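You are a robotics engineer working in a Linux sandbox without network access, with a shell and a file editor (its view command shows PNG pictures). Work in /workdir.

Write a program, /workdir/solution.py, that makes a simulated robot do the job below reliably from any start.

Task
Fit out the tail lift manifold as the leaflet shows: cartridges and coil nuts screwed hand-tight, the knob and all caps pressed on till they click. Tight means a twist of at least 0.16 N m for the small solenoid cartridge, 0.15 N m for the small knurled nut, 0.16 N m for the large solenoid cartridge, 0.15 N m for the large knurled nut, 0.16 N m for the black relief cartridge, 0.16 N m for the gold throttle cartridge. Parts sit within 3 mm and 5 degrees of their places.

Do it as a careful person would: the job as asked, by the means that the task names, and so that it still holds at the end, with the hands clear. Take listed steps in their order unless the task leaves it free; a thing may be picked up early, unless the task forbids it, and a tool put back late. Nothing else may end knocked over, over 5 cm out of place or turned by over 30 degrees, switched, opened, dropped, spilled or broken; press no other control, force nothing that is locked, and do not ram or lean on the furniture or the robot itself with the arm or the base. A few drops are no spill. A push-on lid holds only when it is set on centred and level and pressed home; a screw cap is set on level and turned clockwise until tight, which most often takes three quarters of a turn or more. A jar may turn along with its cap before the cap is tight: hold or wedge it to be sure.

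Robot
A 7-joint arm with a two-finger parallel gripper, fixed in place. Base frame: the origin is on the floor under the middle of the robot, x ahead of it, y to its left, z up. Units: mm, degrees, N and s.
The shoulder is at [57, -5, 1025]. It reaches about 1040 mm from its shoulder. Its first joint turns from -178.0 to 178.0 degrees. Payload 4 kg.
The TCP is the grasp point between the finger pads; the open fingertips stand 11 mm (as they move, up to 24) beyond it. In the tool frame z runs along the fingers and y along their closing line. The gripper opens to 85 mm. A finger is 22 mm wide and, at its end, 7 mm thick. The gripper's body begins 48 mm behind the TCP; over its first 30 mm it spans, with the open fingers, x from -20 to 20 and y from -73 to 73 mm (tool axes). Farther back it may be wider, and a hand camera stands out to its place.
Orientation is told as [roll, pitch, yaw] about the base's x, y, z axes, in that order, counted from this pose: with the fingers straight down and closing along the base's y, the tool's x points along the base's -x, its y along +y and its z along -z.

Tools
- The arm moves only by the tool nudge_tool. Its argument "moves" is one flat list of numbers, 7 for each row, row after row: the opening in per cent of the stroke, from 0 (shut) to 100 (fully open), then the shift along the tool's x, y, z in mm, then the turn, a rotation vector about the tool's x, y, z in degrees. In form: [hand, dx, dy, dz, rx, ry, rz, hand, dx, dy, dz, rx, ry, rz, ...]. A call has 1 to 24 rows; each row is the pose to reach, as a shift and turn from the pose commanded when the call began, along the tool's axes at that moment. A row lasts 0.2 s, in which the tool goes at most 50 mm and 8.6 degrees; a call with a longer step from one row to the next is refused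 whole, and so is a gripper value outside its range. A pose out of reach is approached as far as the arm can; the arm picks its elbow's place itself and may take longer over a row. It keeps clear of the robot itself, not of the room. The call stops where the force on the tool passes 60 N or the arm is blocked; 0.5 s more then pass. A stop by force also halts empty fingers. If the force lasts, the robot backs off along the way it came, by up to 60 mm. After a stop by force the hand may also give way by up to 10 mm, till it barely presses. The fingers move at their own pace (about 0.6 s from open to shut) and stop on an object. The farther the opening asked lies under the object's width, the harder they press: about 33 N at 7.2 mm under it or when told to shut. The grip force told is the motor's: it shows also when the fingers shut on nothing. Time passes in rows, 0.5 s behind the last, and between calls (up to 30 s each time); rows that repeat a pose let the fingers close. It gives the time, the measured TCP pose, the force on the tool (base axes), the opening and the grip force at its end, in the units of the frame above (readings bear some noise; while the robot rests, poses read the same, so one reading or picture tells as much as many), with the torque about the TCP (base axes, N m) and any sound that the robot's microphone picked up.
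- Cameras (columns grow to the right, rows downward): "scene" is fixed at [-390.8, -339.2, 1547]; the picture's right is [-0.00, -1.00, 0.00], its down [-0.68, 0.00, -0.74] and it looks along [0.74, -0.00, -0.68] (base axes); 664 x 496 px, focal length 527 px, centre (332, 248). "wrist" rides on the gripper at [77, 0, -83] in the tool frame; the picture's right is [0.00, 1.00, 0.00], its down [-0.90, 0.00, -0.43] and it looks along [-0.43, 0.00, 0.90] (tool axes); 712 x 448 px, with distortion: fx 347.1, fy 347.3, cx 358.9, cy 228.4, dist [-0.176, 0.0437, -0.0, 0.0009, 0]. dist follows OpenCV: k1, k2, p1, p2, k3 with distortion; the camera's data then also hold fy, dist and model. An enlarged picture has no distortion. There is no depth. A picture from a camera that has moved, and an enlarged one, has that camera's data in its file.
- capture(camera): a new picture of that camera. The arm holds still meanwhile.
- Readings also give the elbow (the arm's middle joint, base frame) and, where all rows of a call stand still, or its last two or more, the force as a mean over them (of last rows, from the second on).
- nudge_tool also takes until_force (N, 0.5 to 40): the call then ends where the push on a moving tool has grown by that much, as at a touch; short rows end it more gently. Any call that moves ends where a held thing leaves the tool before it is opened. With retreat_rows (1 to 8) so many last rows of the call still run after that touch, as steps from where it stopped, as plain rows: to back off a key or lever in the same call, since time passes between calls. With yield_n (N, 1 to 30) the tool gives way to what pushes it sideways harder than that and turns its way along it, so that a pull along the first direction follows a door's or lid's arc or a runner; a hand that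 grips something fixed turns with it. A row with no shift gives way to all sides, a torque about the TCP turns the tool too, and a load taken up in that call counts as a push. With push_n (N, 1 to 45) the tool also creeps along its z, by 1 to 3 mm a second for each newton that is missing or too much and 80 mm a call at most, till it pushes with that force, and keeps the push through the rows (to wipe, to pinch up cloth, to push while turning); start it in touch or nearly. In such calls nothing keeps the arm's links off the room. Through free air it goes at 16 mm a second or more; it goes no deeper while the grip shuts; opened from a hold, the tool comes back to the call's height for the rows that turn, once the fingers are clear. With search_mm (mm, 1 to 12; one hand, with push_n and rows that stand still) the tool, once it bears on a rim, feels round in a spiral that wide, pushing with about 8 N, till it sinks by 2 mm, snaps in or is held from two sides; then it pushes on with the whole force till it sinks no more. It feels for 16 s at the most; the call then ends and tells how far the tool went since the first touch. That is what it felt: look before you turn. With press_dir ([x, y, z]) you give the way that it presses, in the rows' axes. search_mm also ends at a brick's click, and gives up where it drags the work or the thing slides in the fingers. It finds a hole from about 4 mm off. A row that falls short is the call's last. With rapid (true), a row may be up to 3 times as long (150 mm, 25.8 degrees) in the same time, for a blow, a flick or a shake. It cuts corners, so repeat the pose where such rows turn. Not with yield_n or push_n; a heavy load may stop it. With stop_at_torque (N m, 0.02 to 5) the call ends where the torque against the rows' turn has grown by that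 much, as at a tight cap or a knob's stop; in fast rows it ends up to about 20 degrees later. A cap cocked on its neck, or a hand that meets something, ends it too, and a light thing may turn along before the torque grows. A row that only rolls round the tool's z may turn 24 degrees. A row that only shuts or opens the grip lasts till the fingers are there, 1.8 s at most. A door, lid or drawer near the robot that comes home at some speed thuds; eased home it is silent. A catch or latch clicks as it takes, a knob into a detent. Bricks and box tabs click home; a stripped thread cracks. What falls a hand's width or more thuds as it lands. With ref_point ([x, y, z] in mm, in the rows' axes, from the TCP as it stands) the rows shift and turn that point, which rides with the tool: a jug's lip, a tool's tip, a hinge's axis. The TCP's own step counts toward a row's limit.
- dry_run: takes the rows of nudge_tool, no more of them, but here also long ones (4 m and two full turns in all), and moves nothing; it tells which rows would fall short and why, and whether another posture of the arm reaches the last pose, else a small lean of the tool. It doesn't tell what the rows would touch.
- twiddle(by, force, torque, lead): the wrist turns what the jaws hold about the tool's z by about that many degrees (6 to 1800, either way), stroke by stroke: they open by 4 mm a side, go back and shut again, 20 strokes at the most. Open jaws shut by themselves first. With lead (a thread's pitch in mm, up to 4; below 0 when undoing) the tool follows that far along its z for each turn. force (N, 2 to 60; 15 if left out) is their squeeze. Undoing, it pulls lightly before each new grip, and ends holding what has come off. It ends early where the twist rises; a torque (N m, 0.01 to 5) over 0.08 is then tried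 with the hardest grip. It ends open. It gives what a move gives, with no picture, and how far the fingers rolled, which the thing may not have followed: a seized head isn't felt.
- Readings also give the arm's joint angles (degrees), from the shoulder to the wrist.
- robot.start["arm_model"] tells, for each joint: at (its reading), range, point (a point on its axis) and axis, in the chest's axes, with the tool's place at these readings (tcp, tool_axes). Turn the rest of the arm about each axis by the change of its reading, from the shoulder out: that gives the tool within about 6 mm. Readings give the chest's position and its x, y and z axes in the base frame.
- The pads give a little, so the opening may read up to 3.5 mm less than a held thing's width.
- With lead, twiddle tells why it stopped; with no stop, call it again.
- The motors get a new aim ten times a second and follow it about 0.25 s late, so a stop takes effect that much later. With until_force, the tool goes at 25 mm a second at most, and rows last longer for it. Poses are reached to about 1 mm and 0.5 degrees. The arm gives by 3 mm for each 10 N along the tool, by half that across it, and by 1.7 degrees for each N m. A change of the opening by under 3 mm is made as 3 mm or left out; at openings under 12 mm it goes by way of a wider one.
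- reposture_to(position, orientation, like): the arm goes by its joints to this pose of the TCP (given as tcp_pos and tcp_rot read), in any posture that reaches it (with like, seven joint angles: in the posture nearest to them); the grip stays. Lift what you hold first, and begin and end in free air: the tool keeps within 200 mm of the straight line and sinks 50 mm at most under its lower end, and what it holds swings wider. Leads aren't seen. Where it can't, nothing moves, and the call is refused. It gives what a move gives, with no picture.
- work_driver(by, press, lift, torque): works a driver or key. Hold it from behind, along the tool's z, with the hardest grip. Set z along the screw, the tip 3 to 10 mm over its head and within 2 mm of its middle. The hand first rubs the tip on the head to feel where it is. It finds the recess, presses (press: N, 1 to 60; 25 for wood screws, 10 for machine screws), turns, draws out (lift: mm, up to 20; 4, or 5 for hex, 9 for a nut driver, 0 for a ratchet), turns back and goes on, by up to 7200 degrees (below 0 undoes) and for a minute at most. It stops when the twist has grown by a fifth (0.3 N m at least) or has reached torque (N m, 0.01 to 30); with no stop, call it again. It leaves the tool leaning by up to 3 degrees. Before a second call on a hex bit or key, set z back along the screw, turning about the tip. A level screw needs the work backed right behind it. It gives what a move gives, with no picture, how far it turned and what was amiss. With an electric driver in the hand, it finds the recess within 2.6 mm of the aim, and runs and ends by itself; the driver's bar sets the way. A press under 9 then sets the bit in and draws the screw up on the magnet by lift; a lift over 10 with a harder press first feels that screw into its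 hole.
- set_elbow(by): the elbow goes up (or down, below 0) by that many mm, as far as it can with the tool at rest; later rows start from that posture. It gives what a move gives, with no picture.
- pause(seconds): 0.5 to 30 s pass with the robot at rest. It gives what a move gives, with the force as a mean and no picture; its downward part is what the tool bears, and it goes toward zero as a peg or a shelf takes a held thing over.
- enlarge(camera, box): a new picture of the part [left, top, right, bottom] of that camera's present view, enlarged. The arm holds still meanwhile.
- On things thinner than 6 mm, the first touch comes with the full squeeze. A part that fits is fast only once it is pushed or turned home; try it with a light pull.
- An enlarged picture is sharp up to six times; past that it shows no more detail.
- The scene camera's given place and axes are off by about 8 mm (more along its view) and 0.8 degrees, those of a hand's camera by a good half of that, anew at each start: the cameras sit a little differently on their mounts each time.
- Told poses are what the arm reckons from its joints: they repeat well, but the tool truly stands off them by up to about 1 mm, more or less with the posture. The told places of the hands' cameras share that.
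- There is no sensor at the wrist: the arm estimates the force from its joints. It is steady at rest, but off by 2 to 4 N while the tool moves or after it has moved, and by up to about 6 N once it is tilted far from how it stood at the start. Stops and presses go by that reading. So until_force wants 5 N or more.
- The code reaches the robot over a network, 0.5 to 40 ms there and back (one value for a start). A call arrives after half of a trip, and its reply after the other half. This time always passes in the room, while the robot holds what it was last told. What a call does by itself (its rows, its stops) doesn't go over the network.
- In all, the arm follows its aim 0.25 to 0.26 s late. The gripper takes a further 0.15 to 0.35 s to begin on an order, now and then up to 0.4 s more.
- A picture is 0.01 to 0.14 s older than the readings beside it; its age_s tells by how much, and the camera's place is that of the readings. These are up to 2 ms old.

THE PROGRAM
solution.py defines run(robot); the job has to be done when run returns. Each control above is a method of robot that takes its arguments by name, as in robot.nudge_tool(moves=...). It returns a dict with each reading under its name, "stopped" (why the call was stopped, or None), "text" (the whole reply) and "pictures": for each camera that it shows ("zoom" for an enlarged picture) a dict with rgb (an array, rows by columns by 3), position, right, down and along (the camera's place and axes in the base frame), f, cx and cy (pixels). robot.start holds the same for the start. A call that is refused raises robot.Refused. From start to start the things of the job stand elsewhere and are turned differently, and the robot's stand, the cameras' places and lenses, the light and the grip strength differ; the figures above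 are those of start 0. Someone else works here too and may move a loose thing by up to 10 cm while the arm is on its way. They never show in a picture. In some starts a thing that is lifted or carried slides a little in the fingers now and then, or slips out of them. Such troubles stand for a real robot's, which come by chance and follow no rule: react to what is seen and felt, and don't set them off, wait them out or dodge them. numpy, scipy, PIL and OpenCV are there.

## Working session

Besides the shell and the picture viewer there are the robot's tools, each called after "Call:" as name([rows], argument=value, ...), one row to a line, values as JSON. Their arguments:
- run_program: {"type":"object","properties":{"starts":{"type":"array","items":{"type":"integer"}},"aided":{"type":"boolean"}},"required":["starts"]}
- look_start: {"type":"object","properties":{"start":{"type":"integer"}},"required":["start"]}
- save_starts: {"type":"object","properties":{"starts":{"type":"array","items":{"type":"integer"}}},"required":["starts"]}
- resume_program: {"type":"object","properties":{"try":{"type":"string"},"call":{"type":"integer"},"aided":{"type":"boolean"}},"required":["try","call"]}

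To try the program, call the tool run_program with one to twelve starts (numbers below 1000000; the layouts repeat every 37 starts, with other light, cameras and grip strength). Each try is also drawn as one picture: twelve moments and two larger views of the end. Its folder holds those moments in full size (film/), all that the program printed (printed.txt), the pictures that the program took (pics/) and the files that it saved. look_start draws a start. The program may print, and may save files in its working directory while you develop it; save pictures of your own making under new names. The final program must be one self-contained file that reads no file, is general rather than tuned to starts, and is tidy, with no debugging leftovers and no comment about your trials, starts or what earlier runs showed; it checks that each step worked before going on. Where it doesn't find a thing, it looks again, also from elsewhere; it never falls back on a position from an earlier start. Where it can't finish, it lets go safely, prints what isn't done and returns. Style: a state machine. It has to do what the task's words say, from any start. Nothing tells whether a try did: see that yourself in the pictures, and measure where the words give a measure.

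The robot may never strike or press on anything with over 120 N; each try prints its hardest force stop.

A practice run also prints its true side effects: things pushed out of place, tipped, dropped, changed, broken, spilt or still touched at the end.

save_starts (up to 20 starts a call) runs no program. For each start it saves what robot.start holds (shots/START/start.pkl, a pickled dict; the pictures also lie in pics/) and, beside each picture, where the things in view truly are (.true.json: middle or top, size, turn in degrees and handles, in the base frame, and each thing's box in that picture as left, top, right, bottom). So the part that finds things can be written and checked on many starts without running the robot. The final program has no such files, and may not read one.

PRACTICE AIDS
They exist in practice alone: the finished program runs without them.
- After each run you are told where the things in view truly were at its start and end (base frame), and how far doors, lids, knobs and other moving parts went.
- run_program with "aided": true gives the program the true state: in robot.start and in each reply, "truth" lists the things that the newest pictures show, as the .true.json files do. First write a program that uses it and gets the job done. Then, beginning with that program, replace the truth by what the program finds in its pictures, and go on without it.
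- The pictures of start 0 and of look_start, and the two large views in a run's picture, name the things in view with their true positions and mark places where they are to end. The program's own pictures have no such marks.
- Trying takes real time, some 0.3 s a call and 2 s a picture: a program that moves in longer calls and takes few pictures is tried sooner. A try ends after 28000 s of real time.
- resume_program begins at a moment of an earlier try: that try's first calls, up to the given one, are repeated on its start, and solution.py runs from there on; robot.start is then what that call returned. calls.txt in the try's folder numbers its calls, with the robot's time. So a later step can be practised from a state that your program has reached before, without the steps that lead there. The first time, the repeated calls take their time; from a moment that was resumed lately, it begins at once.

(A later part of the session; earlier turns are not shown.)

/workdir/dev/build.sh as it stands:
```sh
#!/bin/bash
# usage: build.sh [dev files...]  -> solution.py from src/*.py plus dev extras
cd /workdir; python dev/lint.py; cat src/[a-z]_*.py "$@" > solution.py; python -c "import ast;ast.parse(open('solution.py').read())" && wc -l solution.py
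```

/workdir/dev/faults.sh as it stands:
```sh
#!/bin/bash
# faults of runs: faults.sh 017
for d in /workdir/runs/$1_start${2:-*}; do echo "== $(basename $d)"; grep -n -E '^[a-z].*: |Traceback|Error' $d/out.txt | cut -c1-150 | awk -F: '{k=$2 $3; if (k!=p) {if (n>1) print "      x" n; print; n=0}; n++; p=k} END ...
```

```bash
cd /workdir && dev/build.sh && md5sum solution.py && dev/faults.sh 033; grep -n -E '^[A-Z_]+ |^[a-z].*: |plan' runs/033_start1029/out.txt | grep -n -B6 -A6 RECOVER | cut -c1-190 | head -120
```

```text
unused []
unknown attrs set()
2474 solution.py
1aea6989883704dcd32d3f9997d8ae9b  solution.py
== 033_start1029
310:yellow port cap at B2: the part is not to be made out in the fingers
346:yellow port cap at B2: the yellow port cap was put down as it hung in the fingers
756:large solenoid cartridge at SV2: the large solenoid cartridge is not what lies there
794:large solenoid cartridge at SV2: the large solenoid cartridge has slipped out of the fingers
856:large solenoid cartridge at SV2: the part is not to be made out in the fingers
889:large solenoid cartridge at SV2: the part cannot be set down as it is held
895:large solenoid cartridge at SV2: the large solenoid cartridge had to be put down where it was
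1171:small knurled nut at SV1: the small knurled nut has slipped out of the fingers
1432:orange tamper cap at RV: the orange tamper cap was put down as it hung in the fingers
1484:orange tamper cap at RV: the orange tamper cap has slipped out of the fingers
== 033_start1030
== 033_start1031
== 033_start1032
== 033_start1033
120:yellow port cap at A1: the yellow port cap is not between the fingers
== 033_start1034
== 033_start1035
292:yellow port cap at B2: the yellow port cap has slipped out of the fingers
823:small coil spacer at SV1: the small coil spacer is not between the fingers
== 033_start1036
74:red port cap at P: the red port cap is no longer there
339:blue port cap at T: the blue port cap has slipped out of the fingers
      x2
== 033_start1037
== 033_start1038
445:black relief cartridge at RV: the black relief cartridge has slipped out of the fingers
38-264:CHOOSE yellow port cap at B2 t=274 real=273 cpu=42
39-265:  plan yellow port cap at [ 363.   -115.33  -59.35] tilt 0 tooltilt 0 phi 0 tip [0.   0.   3.37] w 21 open 37 cost 6.2 aside False
40-266:APPROACH yellow port cap at B2 t=274 real=273 cpu=42
41-272:TAKE yellow port cap at B2 t=279 real=276 cpu=43
42-282:CARRY_OVER yellow port cap at B2 t=288 real=280 cpu=43
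43-310:yellow port cap at B2: the part is not to be made out in the fingers
44:311:RECOVER yellow port cap at B2 t=295 real=285 cpu=44
45-312:UNLOAD yellow port cap at B2 t=295 real=285 cpu=44
46-313:CARRY_OVER yellow port cap at B2 t=295 real=286 cpu=44
47-341:PUT_ASIDE yellow port cap at B2 t=302 real=290 cpu=44
48-346:yellow port cap at B2: the yellow port cap was put down as it hung in the fingers
49:347:RECOVER yellow port cap at B2 t=310 real=294 cpu=44
50-349:CHOOSE yellow port cap at B2 t=311 real=294 cpu=44
51-350:SEEK yellow port cap at B2 t=311 real=294 cpu=44
52-358:CHOOSE yellow port cap at B2 t=319 real=299 cpu=46
53-359:  plan yellow port cap at [ 314.6  -126.15  -59.34] tilt 0 tooltilt 0 phi 0 tip [0.   0.   3.37] w 21 open 37 cost 6.2 aside False
54-360:APPROACH yellow port cap at B2 t=319 real=299 cpu=46
55-361:EXAMINE yellow port cap at B2 t=319 real=299 cpu=46
--
107-733:CARRY_OVER large solenoid cartridge at SV2 t=968 real=636 cpu=94
108-741:PUT_ASIDE large solenoid cartridge at SV2 t=971 real=639 cpu=94
109-746:CHOOSE large solenoid cartridge at SV2 t=979 real=641 cpu=94
110-747:  plan large solenoid cartridge at [280. -80. -50.] tilt 90 tooltilt 38 phi 53 tip [ 4.81 -2.78 44.24] w 42 open 58 cost 44.9 aside False
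111-748:APPROACH large solenoid cartridge at SV2 t=979 real=647 cpu=99
112-756:large solenoid cartridge at SV2: the large solenoid cartridge is not what lies there
113:757:RECOVER large solenoid cartridge at SV2 t=991 real=655 cpu=101
114-759:CHOOSE large solenoid cartridge at SV2 t=994 real=656 cpu=101
115-760:SEEK large solenoid cartridge at SV2 t=994 real=656 cpu=101
116-770:CHOOSE large solenoid cartridge at SV2 t=1006 real=662 cpu=103
117-771:  plan large solenoid cartridge at [270.15 -72.9  -50.03] tilt 90 tooltilt 37 phi 53 tip [ 5.55 -0.   44.24] w 42 open 58 cost 44.8 aside False
118-772:APPROACH large solenoid cartridge at SV2 t=1006 real=668 cpu=107
119-780:TAKE large solenoid cartridge at SV2 t=1020 real=673 cpu=109
120-791:CARRY_OVER large solenoid cartridge at SV2 t=1030 real=677 cpu=109
121-794:large solenoid cartridge at SV2: the large solenoid cartridge has slipped out of the fingers
122:795:RECOVER large solenoid cartridge at SV2 t=1033 real=679 cpu=110
123-797:CHOOSE large solenoid cartridge at SV2 t=1034 real=679 cpu=110
124-798:SEEK large solenoid cartridge at SV2 t=1034 real=679 cpu=110
125-806:CHOOSE large solenoid cartridge at SV2 t=1044 real=686 cpu=112
126-807:  plan large solenoid cartridge at [204.86  33.5  -49.98] tilt 90 tooltilt 47 phi 53 tip [-0.23  0.13 64.4 ] w 16 open 32 cost 74.3 aside False
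127-808:APPROACH large solenoid cartridge at SV2 t=1044 real=692 cpu=117
128-816:TAKE large solenoid cartridge at SV2 t=1060 real=699 cpu=119
129-827:CARRY_OVER large solenoid cartridge at SV2 t=1071 real=703 cpu=119
130-856:large solenoid cartridge at SV2: the part is not to be made out in the fingers
131:857:RECOVER large solenoid cartridge at SV2 t=1081 real=711 cpu=120
132-858:UNLOAD large solenoid cartridge at SV2 t=1081 real=711 cpu=120
133-859:CARRY_OVER large solenoid cartridge at SV2 t=1081 real=711 cpu=121
134-888:CARRY_OVER large solenoid cartridge at SV2 t=1092 real=717 cpu=122
135-889:large solenoid cartridge at SV2: the part cannot be set down as it is held
136:890:RECOVER large solenoid cartridge at SV2 t=1092 real=717 cpu=122
137-891:UNLOAD large solenoid cartridge at SV2 t=1092 real=717 cpu=122
138-895:large solenoid cartridge at SV2: the large solenoid cartridge had to be put down where it was
139:896:RECOVER large solenoid cartridge at SV2 t=1098 real=719 cpu=122
140-898:CHOOSE large solenoid cartridge at SV2 t=1099 real=720 cpu=122
141-899:SEEK large solenoid cartridge at SV2 t=1099 real=720 cpu=122
142-908:CHOOSE large solenoid cartridge at SV2 t=1111 real=729 cpu=125
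143-909:  plan large solenoid cartridge at [296.32   2.45 -49.84] tilt 89 tooltilt 52 phi 38 tip [ 4.26 -0.   40.82] w 42 open 58 cost 32.9 aside False
144-910:APPROACH large solenoid cartridge at SV2 t=1111 real=737 cpu=129
145-917:TAKE large solenoid cartridge at SV2 t=1122 real=743 cpu=131
--
179-1150:CHOOSE small knurled nut at SV1 t=1431 real=884 cpu=144
180-1151:  plan small knurled nut at [-115.3  -192.18  -60.54] tilt 0 tooltilt 0 phi 0 tip [0.   0.   5.25] w 28 open 44 cost 11.2 aside False
181-1152:APPROACH small knurled nut at SV1 t=1431 real=884 cpu=144
182-1158:TAKE small knurled nut at SV1 t=1436 real=887 cpu=144
183-1168:CARRY_OVER small knurled nut at SV1 t=1446 real=891 cpu=145
184-1171:small knurled nut at SV1: the small knurled nut has slipped out of the fingers
185:1172:RECOVER small knurled nut at SV1 t=1449 real=893 cpu=145
186-1174:CHOOSE small knurled nut at SV1 t=1450 real=893 cpu=145
187-1175:SEEK small knurled nut at SV1 t=1450 real=893 cpu=145
188-1183:CHOOSE small knurled nut at SV1 t=1457 real=898 cpu=146
189-1184:  plan small knurled nut at [-107.28  -89.42  -60.58] tilt 0 tooltilt 0 phi 0 tip [0.   0.   5.25] w 28 open 44 cost 10.6 aside False
190-1185:APPROACH small knurled nut at SV1 t=1457 real=898 cpu=146
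191-1191:TAKE small knurled nut at SV1 t=1464 real=901 cpu=147
--
218-1383:  plan orange tamper cap at [439.5  -73.13 -55.8 ] tilt 90 tooltilt 0 phi 90 tip [-7.    0.   26.13] w 24 open 40 cost 5.7 aside True
219-1384:APPROACH orange tamper cap at RV t=1953 real=1131 cpu=156
220-1390:TAKE orange tamper cap at RV t=1960 real=1134 cpu=156
221-1400:CARRY_OVER orange tamper cap at RV t=1969 real=1137 cpu=156
222-1428:PUT_ASIDE orange tamper cap at RV t=1975 real=1141 cpu=156
223-1432:orange tamper cap at RV: the orange tamper cap was put down as it hung in the fingers
224:1433:RECOVER orange tamper cap at RV t=1980 real=1143 cpu=156
225-1435:CHOOSE orange tamper cap at RV t=1981 real=1143 cpu=156
226-1436:SEEK orange tamper cap at RV t=1981 real=1143 cpu=156
227-1444:CHOOSE orange tamper cap at RV t=1990 real=1147 cpu=157
228-1445:  plan orange tamper cap at [440.53 -79.55 -55.96] tilt 90 tooltilt 30 phi 60 tip [ 3.03  0.   18.85] w 24 open 40 cost 30.4 aside False
229-1446:APPROACH orange tamper cap at RV t=1990 real=1148 cpu=158
230-1447:EXAMINE orange tamper cap at RV t=1990 real=1148 cpu=158
--
235-1462:CHOOSE orange tamper cap at RV t=2003 real=1155 cpu=160
236-1463:  plan orange tamper cap at [440.45 -79.49 -55.8 ] tilt 90 tooltilt 30 phi 60 tip [ 3.03  0.   18.85] w 24 open 40 cost 30.4 aside False
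237-1464:APPROACH orange tamper cap at RV t=2003 real=1156 cpu=161
238-1470:TAKE orange tamper cap at RV t=2008 real=1159 cpu=161
239-1480:CARRY_OVER orange tamper cap at RV t=2017 real=1162 cpu=162
240-1484:orange tamper cap at RV: the orange tamper cap has slipped out of the fingers
241:1485:RECOVER orange tamper cap at RV t=2024 real=1166 cpu=162
242-1487:CHOOSE orange tamper cap at RV t=2025 real=1166 cpu=162
243-1488:SEEK orange tamper cap at RV t=2025 real=1166 cpu=162
244-1496:CHOOSE orange tamper cap at RV t=2035 real=1171 cpu=164
245-1497:  plan orange tamper cap at [ 99.32  84.85 -48.72] tilt 0 tooltilt 0 phi 0 tip [ 0.    0.   11.57] w 24 open 40 cost 6.6 aside False
246-1498:APPROACH orange tamper cap at RV t=2035 real=1172 cpu=164
247-1499:EXAMINE orange tamper cap at RV t=2035 real=1172 cpu=164
```

```bash
cd /workdir && sed -n '282,312p;827,857p;1400,1428p' runs/033_start1029/out.txt | cut -c1-170 | grep -v -E 'fit measure_hold' ; sed -n '282,312p' runs/033_start1029/out.txt | grep 'fit measure' | cut -c1-120 | tail -6; cat dev/pics.py
```

```text
CARRY_OVER yellow port cap at B2 t=288 real=280 cpu=43
    lane (31, 140) 0.1s
    c198 294s nudge n23  p[ 80.82 -34.41  64.5 ] w18.7 F[ 0.2 -1.   1. ] T0.1 j[-40  34  15  94 -10  53 -31]  
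    c199 295s pause n0  p[ 80.75 -34.48  64.6 ] w18.7 F[ 0.2 -0.8  1.1] T0.1 j[-40  34  15  94 -10  53 -31]  
    pic 58
    pic 59
yellow port cap at B2: the part is not to be made out in the fingers
RECOVER yellow port cap at B2 t=295 real=285 cpu=44
UNLOAD yellow port cap at B2 t=295 real=285 cpu=44
CARRY_OVER large solenoid cartridge at SV2 t=1071 real=703 cpu=119
    lane (66, 159) 0.7s
    c526 1077s nudge n24  p[61.52 94.42 62.2 ] w14.3 F[ 1.1 -2.9 -1.1] T0.39 j[-65  58  16  83 -81  81  69]  
    c527 1080s nudge n13  p[-10.5   27.98  91.4 ] w14.3 F[ 0.9 -2.1 -0.8] T0.24 j[-59  52  12  76 -56  86 136]  
    c528 1081s pause n0  p[-10.36  27.98  91.4 ] w14.3 F[ 1.  -2.2 -0.8] T0.25 j[-59  52  12  76 -56  86 136]  
    pic 130
    pic 131
large solenoid cartridge at SV2: the part is not to be made out in the fingers
RECOVER large solenoid cartridge at SV2 t=1081 real=711 cpu=120
CARRY_OVER orange tamper cap at RV t=1969 real=1137 cpu=156
    lane (49, 61) 0.1s
    c881 1974s nudge n20  p[444.87 -83.99  -6.4 ] w23.1 F[ 0.  -3.  -0.4] T0.06 j[-70  56  37  72 -34  63 -66]  
    c882 1975s pause n0  p[444.87 -83.99  -6.4 ] w23.1 F[-0.2 -3.  -0.3] T0.06 j[-70  56  37  72 -34  63 -66]  
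    pic 209
    pic 210
PUT_ASIDE orange tamper cap at RV t=1975 real=1141 cpu=156
    fit measure_hold/carry_over [ 0.01 -0.37 -0.36 -0.01  1.23 -0.  ] share 0.28
    fit measure_hold/carry_over [-0.09 -0.01 -0.17 -0.   -0.06  0.  ] share 0.26
    fit measure_hold/carry_over [-1.43 -0.03 -1.96 -0.01 -0.98  0.  ] share 0.21
    fit measure_hold/carry_over [ 0.03  0.07 -0.04 -0.    0.01  0.  ] share 0.19
    fit measure_hold/carry_over [-0.83 -0.62 -0.34 -0.01 -1.11 -0.01] share 0.35
    fit measure_hold/carry_over [-0.14 -0.05 -0.13 -0.    0.07  0.  ] share 0.35
"""pics.py out.png run:idx,idx ... ; draws believed loose parts (red), current part (blue), fixed (none)"""
exec(open('/workdir/dev/lib.py').read())
ims=[]; W=int(os.environ.get('W',534)); C=int(os.environ.get('C',3))
for arg in sys.argv[2:]:
    run,idx=arg.split(':'); L=load('/workdir/runs/'+run)
    for i in map(int,idx.split(',')):
        l=L[i]; v=vw(l,l['fix'],l['gains']); im=bgr(v,float(os.environ.get('G',1)))
        if not os.environ.get('RAW'):
            for n,f in l['loose'] or []: draw(im,v,Thing(BYNAME[n].shape,f))
            if l['part']:
                k=BYNAME[l['part'][0]]; draw(im,v,Thing(k.shape,l['tcp']@inverse(l['hold']) if l['held'] else l['part'][1]),(255,0,0))
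        cv2.putText(im,f"{run[-7:]} {i} {l['tag']}",(5,22),0,.7,(255,0,255),2)
        ims.append(cv2.resize(im,(W,W*448//712),interpolation=cv2.INTER_AREA))
        if l['part'] and os.environ.get('T'):
            print(i,l['part'][0],'belief',carry(l['part'][1],BYNAME[l['part'][0]].shape.middle),[(t['centre'],t['yaw'],t['tilt']) for t in l['truth'] or [] if t['name']==l['part'][0]])
while len(ims)%C: ims.append(ims[0]*0)
cv2.imwrite(sys.argv[1],np.vstack([np.hstack(ims[i:i+C]) for i in range(0,len(ims),C)]))
```

```bash
cd /workdir && export OMP_NUM_THREADS=1 OPENBLAS_NUM_THREADS=1 && T=1 python dev/pics.py tmp/p.png 033_start1029:57,58,59,129,130,131,208,209,210 | cut -c1-250
```

```text
57 yellow port cap belief [ 113.87 -515.06  749.56] [([400.0, -344.0, 825.0], 122.0, 0), ([457.0, -287.0, 825.0], -92.0, 0)]
58 yellow port cap belief [ 113.87 -515.06  749.56] [([400.0, -344.0, 825.0], 122.0, 0), ([457.0, -287.0, 825.0], -92.0, 0)]
59 yellow port cap belief [ 113.87 -515.06  749.56] [([400.0, -344.0, 825.0], 122.0, 0), ([457.0, -287.0, 825.0], -92.0, 0)]
129 large solenoid cartridge belief [ 329.57 -521.92  757.17] [([325.0, -511.0, 758.0], 21.0, 90)]
130 large solenoid cartridge belief [ 329.57 -521.92  757.17] [([501.0, -331.0, 892.0], -23.0, 46)]
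131 large solenoid cartridge belief [ 329.57 -521.92  757.17] [([501.0, -331.0, 892.0], -23.0, 46)]
208 orange tamper cap belief [  90.5  -600.    752.74] [([90.0, -599.0, 752.0], -44.0, 90)]
209 orange tamper cap belief [  90.5  -600.    752.74] [([83.0, -596.0, 769.0], -22.0, 47)]
210 orange tamper cap belief [  90.5  -600.    752.74] [([83.0, -596.0, 769.0], -22.0, 47)]
```

View /workdir/tmp/p.png

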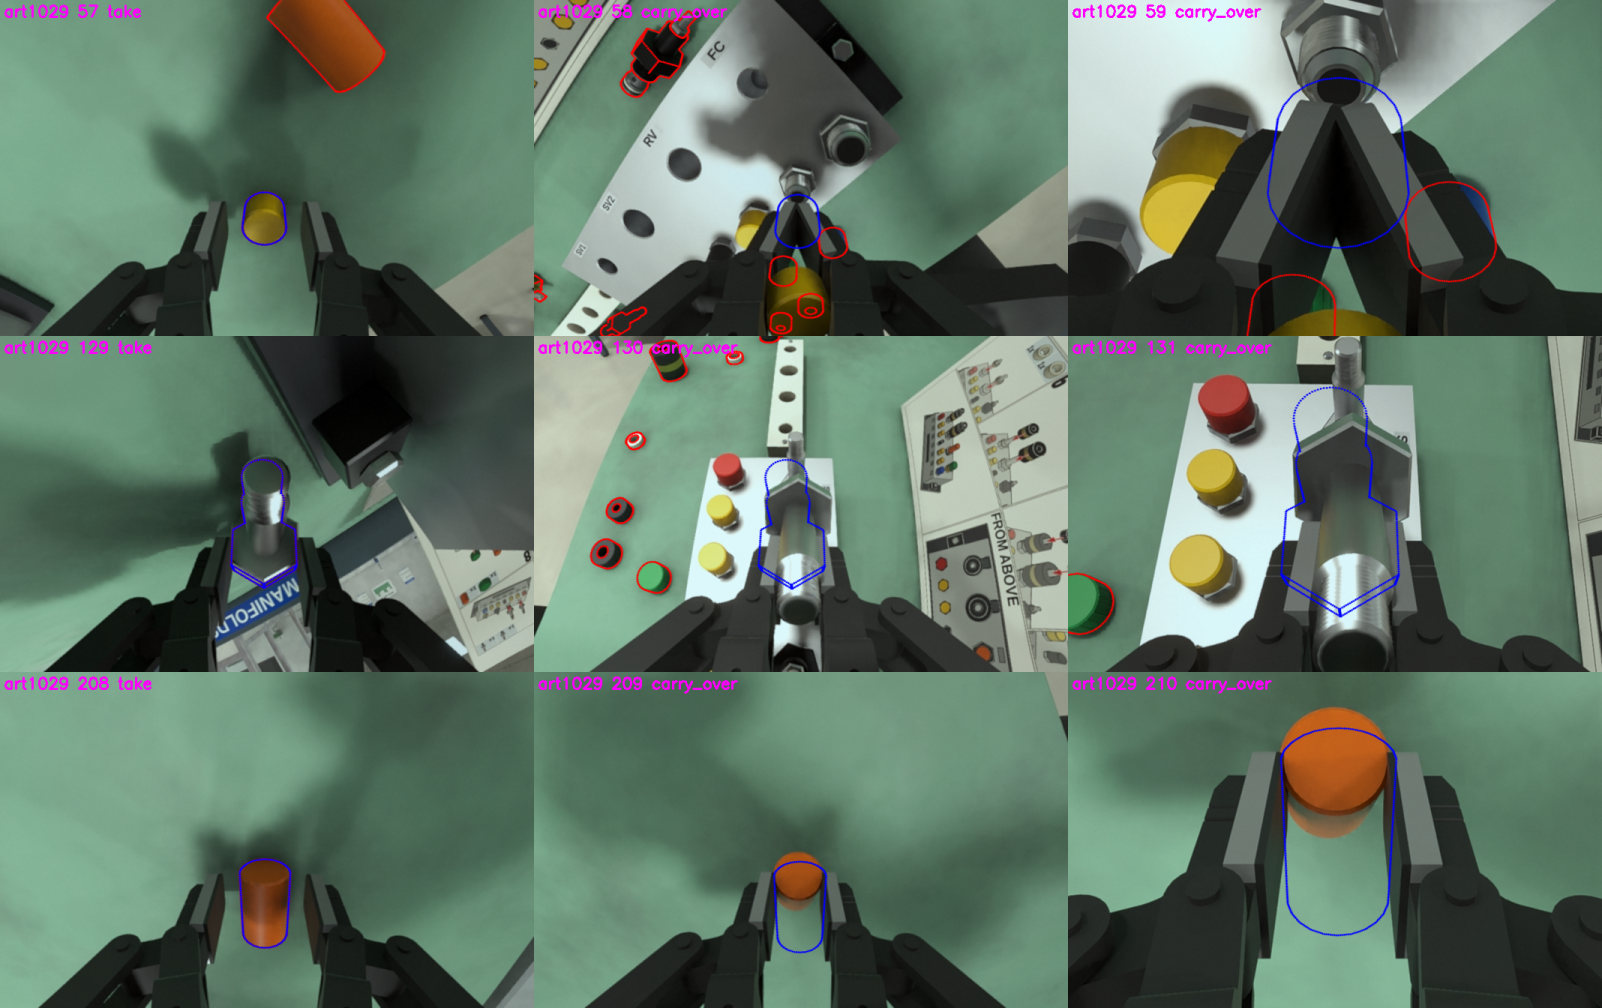

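```bash
cd /workdir && grep -n '#' solution.py | grep -v -- '-----' | cut -c1-170; echo; grep -n -i -E '\b(trial|tried|earlier|practice|seed|layout|tuned|hack|xxx)\b' solution.py; grep -n 'print(' solution.py; cat src/e_bench.py
```

```text
778:TOPPLING = 108      # a tilt from which a part that was upside down drops on to its side
909:# The coils come up a second time, because tightening a nut may drag the coil under it round.
919:# Each paint's ranges of hue, saturation and brightness; the sides of neutral things take on the bench's green.
1277:        self.tumbled = {TAMPER}     # the kinds that may be lying any way up
1677:PATIENCE = 12       # faults after which a place is given up
1678:STAMINA = 160       # states after which it is given up all the same
1679:SHIFT = 9000        # seconds after which the whole job is
2376:        # From above, the bare hexagon of a cartridge looks much like the spacer that belongs on it.

740:        values = descend(lambda trial: np.concatenate([e.errors(*poses(trial, i)) for i, e in enumerate(found)]),
981:        self.tried = np.zeros(view.size[::-1], bool)
1070:        mask = cv2.morphologyEx(np.uint8((self.unexplained > 2.5) & ~self.tried), cv2.MORPH_OPEN, np.ones((3, 3)))
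1228:            chart.tried[pixels[:, 1], pixels[:, 0]] = True
2351:        """Turn a coil on its stem till its plug points to the leaflet; a nut on it is tried again afterwards."""
1706:                print(f'{self.step if self.bench and self.todo else "manifold"}: {fault}')
1709:            print(f'Not done: {step}')
1833:        print('The manifold is not to be found.')
2417:            print(f'{step}: it may not sit quite right')


# ---------------------------------------------------------------- what stands on the bench

BENCH = 740.
HEIGHT = 68.
BORES = {'SV1': (-105, 25.5, 10.), 'SV2': (-35, 25.5, 13.7), 'RV': (35, 25.5, 11.6), 'FC': (105, 25.5, 8.5)}
PORTS = {name: (40 * index - 120, -34.3, radius) for index, (name, radius) in enumerate(
    {'P': 9.5, 'A1': 7.5, 'B1': 7.5, 'M': 5.7, 'A2': 7.5, 'B2': 7.5, 'T': 11.}.items())}
BLOCK = Shape([box((-145, 145), (-60, 60), (8 - HEIGHT, 0), 'steel')], [(x, y, 0, r, 1) for x, y, r in BORES.values()], 5.)
PLATE = Shape([box((-171, 171), (-63, 63), (-HEIGHT, 8 - HEIGHT), 'metal'),
               box((-168, -145), (-16, 16), (8 - HEIGHT, -38), 'metal'),
               box((145, 168), (-16, 16), (8 - HEIGHT, -38), 'metal')], spacing=5.)
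NIPPLES = [Shape([rod(r + 4.7, 0, 7.5, 'metal', (0, 1), (x, y)), rod(r, 7.5, 22.3, 'metal', (0, 3), (x, y))])
           for x, y, r in PORTS.values()]
RACK_PLACE = pose((-310, 10.5, 29 - HEIGHT))
RACK = Shape([box((-120, 120), (-21.5, 21.5), (-29, 0), 'metal')],
             [(x, 0, 0, r, 1) for x, (_, _, r) in zip((-90, -30, 30, 90), BORES.values())], 5.)
LEAFLET = Shape([box((-212.5, 212.5), (0, 3), (0, 304), 'print')], spacing=10.)
LEAFLET_STAND = Shape([Solid([[(-212.5, y, z), (212.5, y, z), (212.5, 150, z), (-212.5, 150, z)]
                              for y, z in ((3, 0), (146, 266))], 'print')], spacing=14.)
LEAFLET_LEAN = pose(axes=rot('x', -28.3))


def find_manifold(view, step=4.):
    """The manifold's pose in a picture, or None: dark bores and ports on plain metal amid green, within the block's edges."""
    xs = ys = np.arange(-1100, 1100, step)
    rgb, covered = view.plan(pose((0, 0, BENCH + HEIGHT)), xs, ys)
    light = cv2.GaussianBlur(np.log(rgb.mean(2) + 20), (0, 0), 1.)
    closed = cv2.morphologyEx(light, cv2.MORPH_CLOSE, cv2.getStructuringElement(cv2.MORPH_ELLIPSE, (11, 11)))
    spots = np.clip((closed - light) / .4, 0, 1) * covered
    green = np.clip(greenness(rgb) / .2, 0, 1) * covered
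    plain = (1 - spots) * (1 - green) * covered * (rgb.mean(2) > 40)
    rows, columns = np.nonzero((cv2.blur(plain, (15, 15)) > .4) & (np.hypot(*np.meshgrid(xs, ys)) < 880))
    if not len(rows):
        return None

    def mean(image, points, yaw):
        x, y = np.rint(np.array(points)[:, :2] @ rot('z', yaw)[:2, :2].T / step).astype(int).T
        return image[rows[:, None] + y, columns[:, None] + x].mean(1)

    places, yaws = np.c_[xs[columns], ys[rows]], np.arange(0, 360, 3)
    scores = np.array([mean(spots, list(BORES.values()), yaw) * (.3 + mean(spots, list(PORTS.values()), yaw))
                       * mean(plain, list(product((-134, -70, 0, 70, 134), (12, 32, 50))), yaw) ** 2
                       * (.3 + mean(green, list(product((-120, -40, 40, 120), (-85, 78))), yaw)) for yaw in yaws])
    found = []
    for _ in range(6):
        turn, place = np.unravel_index(scores.argmax(), scores.shape)
        frame = pose((*places[place], BENCH + HEIGHT), rot('z', yaws[turn]))
        nipples = [Thing(shape, frame) for shape in NIPPLES]
        _, share = fit(Thing(BLOCK, frame), [view], (12, 12, 5, .5, .5, 2), (10, 5, 3, 1.5), nipples)
        found.append((scores[turn, place] * share ** 2, frame))
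        scores[np.ix_(abs(wrap(yaws - yaws[turn])) < 25, np.linalg.norm(places - places[place], axis=1) < 30)] = 0
    merit, frame = max(found, key=lambda result: result[0])
    return frame if merit > .17 else None


def calibrate(views, frame, others, height):
    """The wrist camera's true pose on its mount and the manifold's pose, from pictures taken all round it.

    Also gives the share of the edges that agree with both."""
    frame = pose((*frame[:2, 3], height), frame[:3, :3])
    spreads = np.r_[[5.] * 3, [.7] * 3, 20, 20, .1, 0, 0, 5, [.3] * 3 * len(views)]
    blocks = [max((fit(Thing(BLOCK, frame), [view], (12, 12, 5, .5, .5, 2), (reach, reach / 2, 4, 2, 1), others)
                   for reach in (8, 18)), key=lambda result: result[1])[0] for view in views]

    def poses(values, index):
        slack = values[12 + 3 * index:15 + 3 * index]
        return frame @ twist(values[6:12]), shifted(views[index].told, slack) @ twist(values)

    values = np.zeros(len(spreads))
    for _ in range(2):
        found = [Edges(view, block, 1, others) for view, block in zip(views, blocks)]
        values = descend(lambda trial: np.concatenate([e.errors(*poses(trial, i)) for i, e in enumerate(found)]),
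                         spreads, .15, values, 6)
        blocks = [Thing(BLOCK, view.frame @ inverse(poses(values, index)[1]) @ poses(values, index)[0])
                  for index, view in enumerate(views)]
    error = np.concatenate([abs(edges.errors(*poses(values, i))) for i, edges in enumerate(found)])
    return twist(values), poses(values, 0)[0], (error < .4).sum() / max(sum(edges.count for edges in found), 100)


def find_leaflet(views, manifold):
    """The pose of the leaflet's foot line behind the manifold, or None: pale paper above it, green bench below."""
    step, level = 3., manifold @ pose((0, 0, -HEIGHT))
    xs, ys = np.arange(-620, 620, step), np.arange(-120, 560, step)
    plans = [view.plan(level, xs, ys) for view in views]
    count = sum(covered for _, covered in plans) + 1e-6
    green = sum(covered * (greenness(rgb) > .08) for rgb, covered in plans) / count
    paper = sum(covered * (greenness(rgb) < .08) * (rgb.mean(2) > 110) for rgb, covered in plans) / count
    columns, rows = np.meshgrid(np.flatnonzero(abs(xs) < 300), np.flatnonzero((ys > 80) & (ys < 350)))

    def mean(image, points, yaw):
        x, y = np.rint(np.array(points) @ rot('z', yaw)[:2, :2].T / step).astype(int).T
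        return image[rows.reshape(-1, 1) + y, columns.reshape(-1, 1) + x].mean(1)

    found, line = [], np.linspace(-205, 205, 11)
    for yaw in np.arange(-36, 37, 1.5):
        score = (mean(paper, list(product(line, (4,))), yaw) * mean(green, list(product(line, (-5,))), yaw)
                 * (1 + mean(green, [(-224, 4), (224, 4)], yaw)))
        found.append((score.max(), xs[columns.flat[score.argmax()]], ys[rows.flat[score.argmax()]], yaw))
    score, x, y, yaw = max(found)
    if score < .4:
        return None
    foot = level @ pose((x, y, 0), rot('z', yaw))
    sheet = Thing(LEAFLET, foot @ LEAFLET_LEAN)
    sheet, _ = fit(sheet, views, (12, 4, 0, 0, 0, 2), (14, 7, 3), [Thing(BLOCK, manifold)], foot)
    return sheet.frame @ inverse(LEAFLET_LEAN)
```

```bash
cd /workdir && dev/build.sh dev/trace.py
```

```text
unused []
unknown attrs set()
2556 solution.py
```

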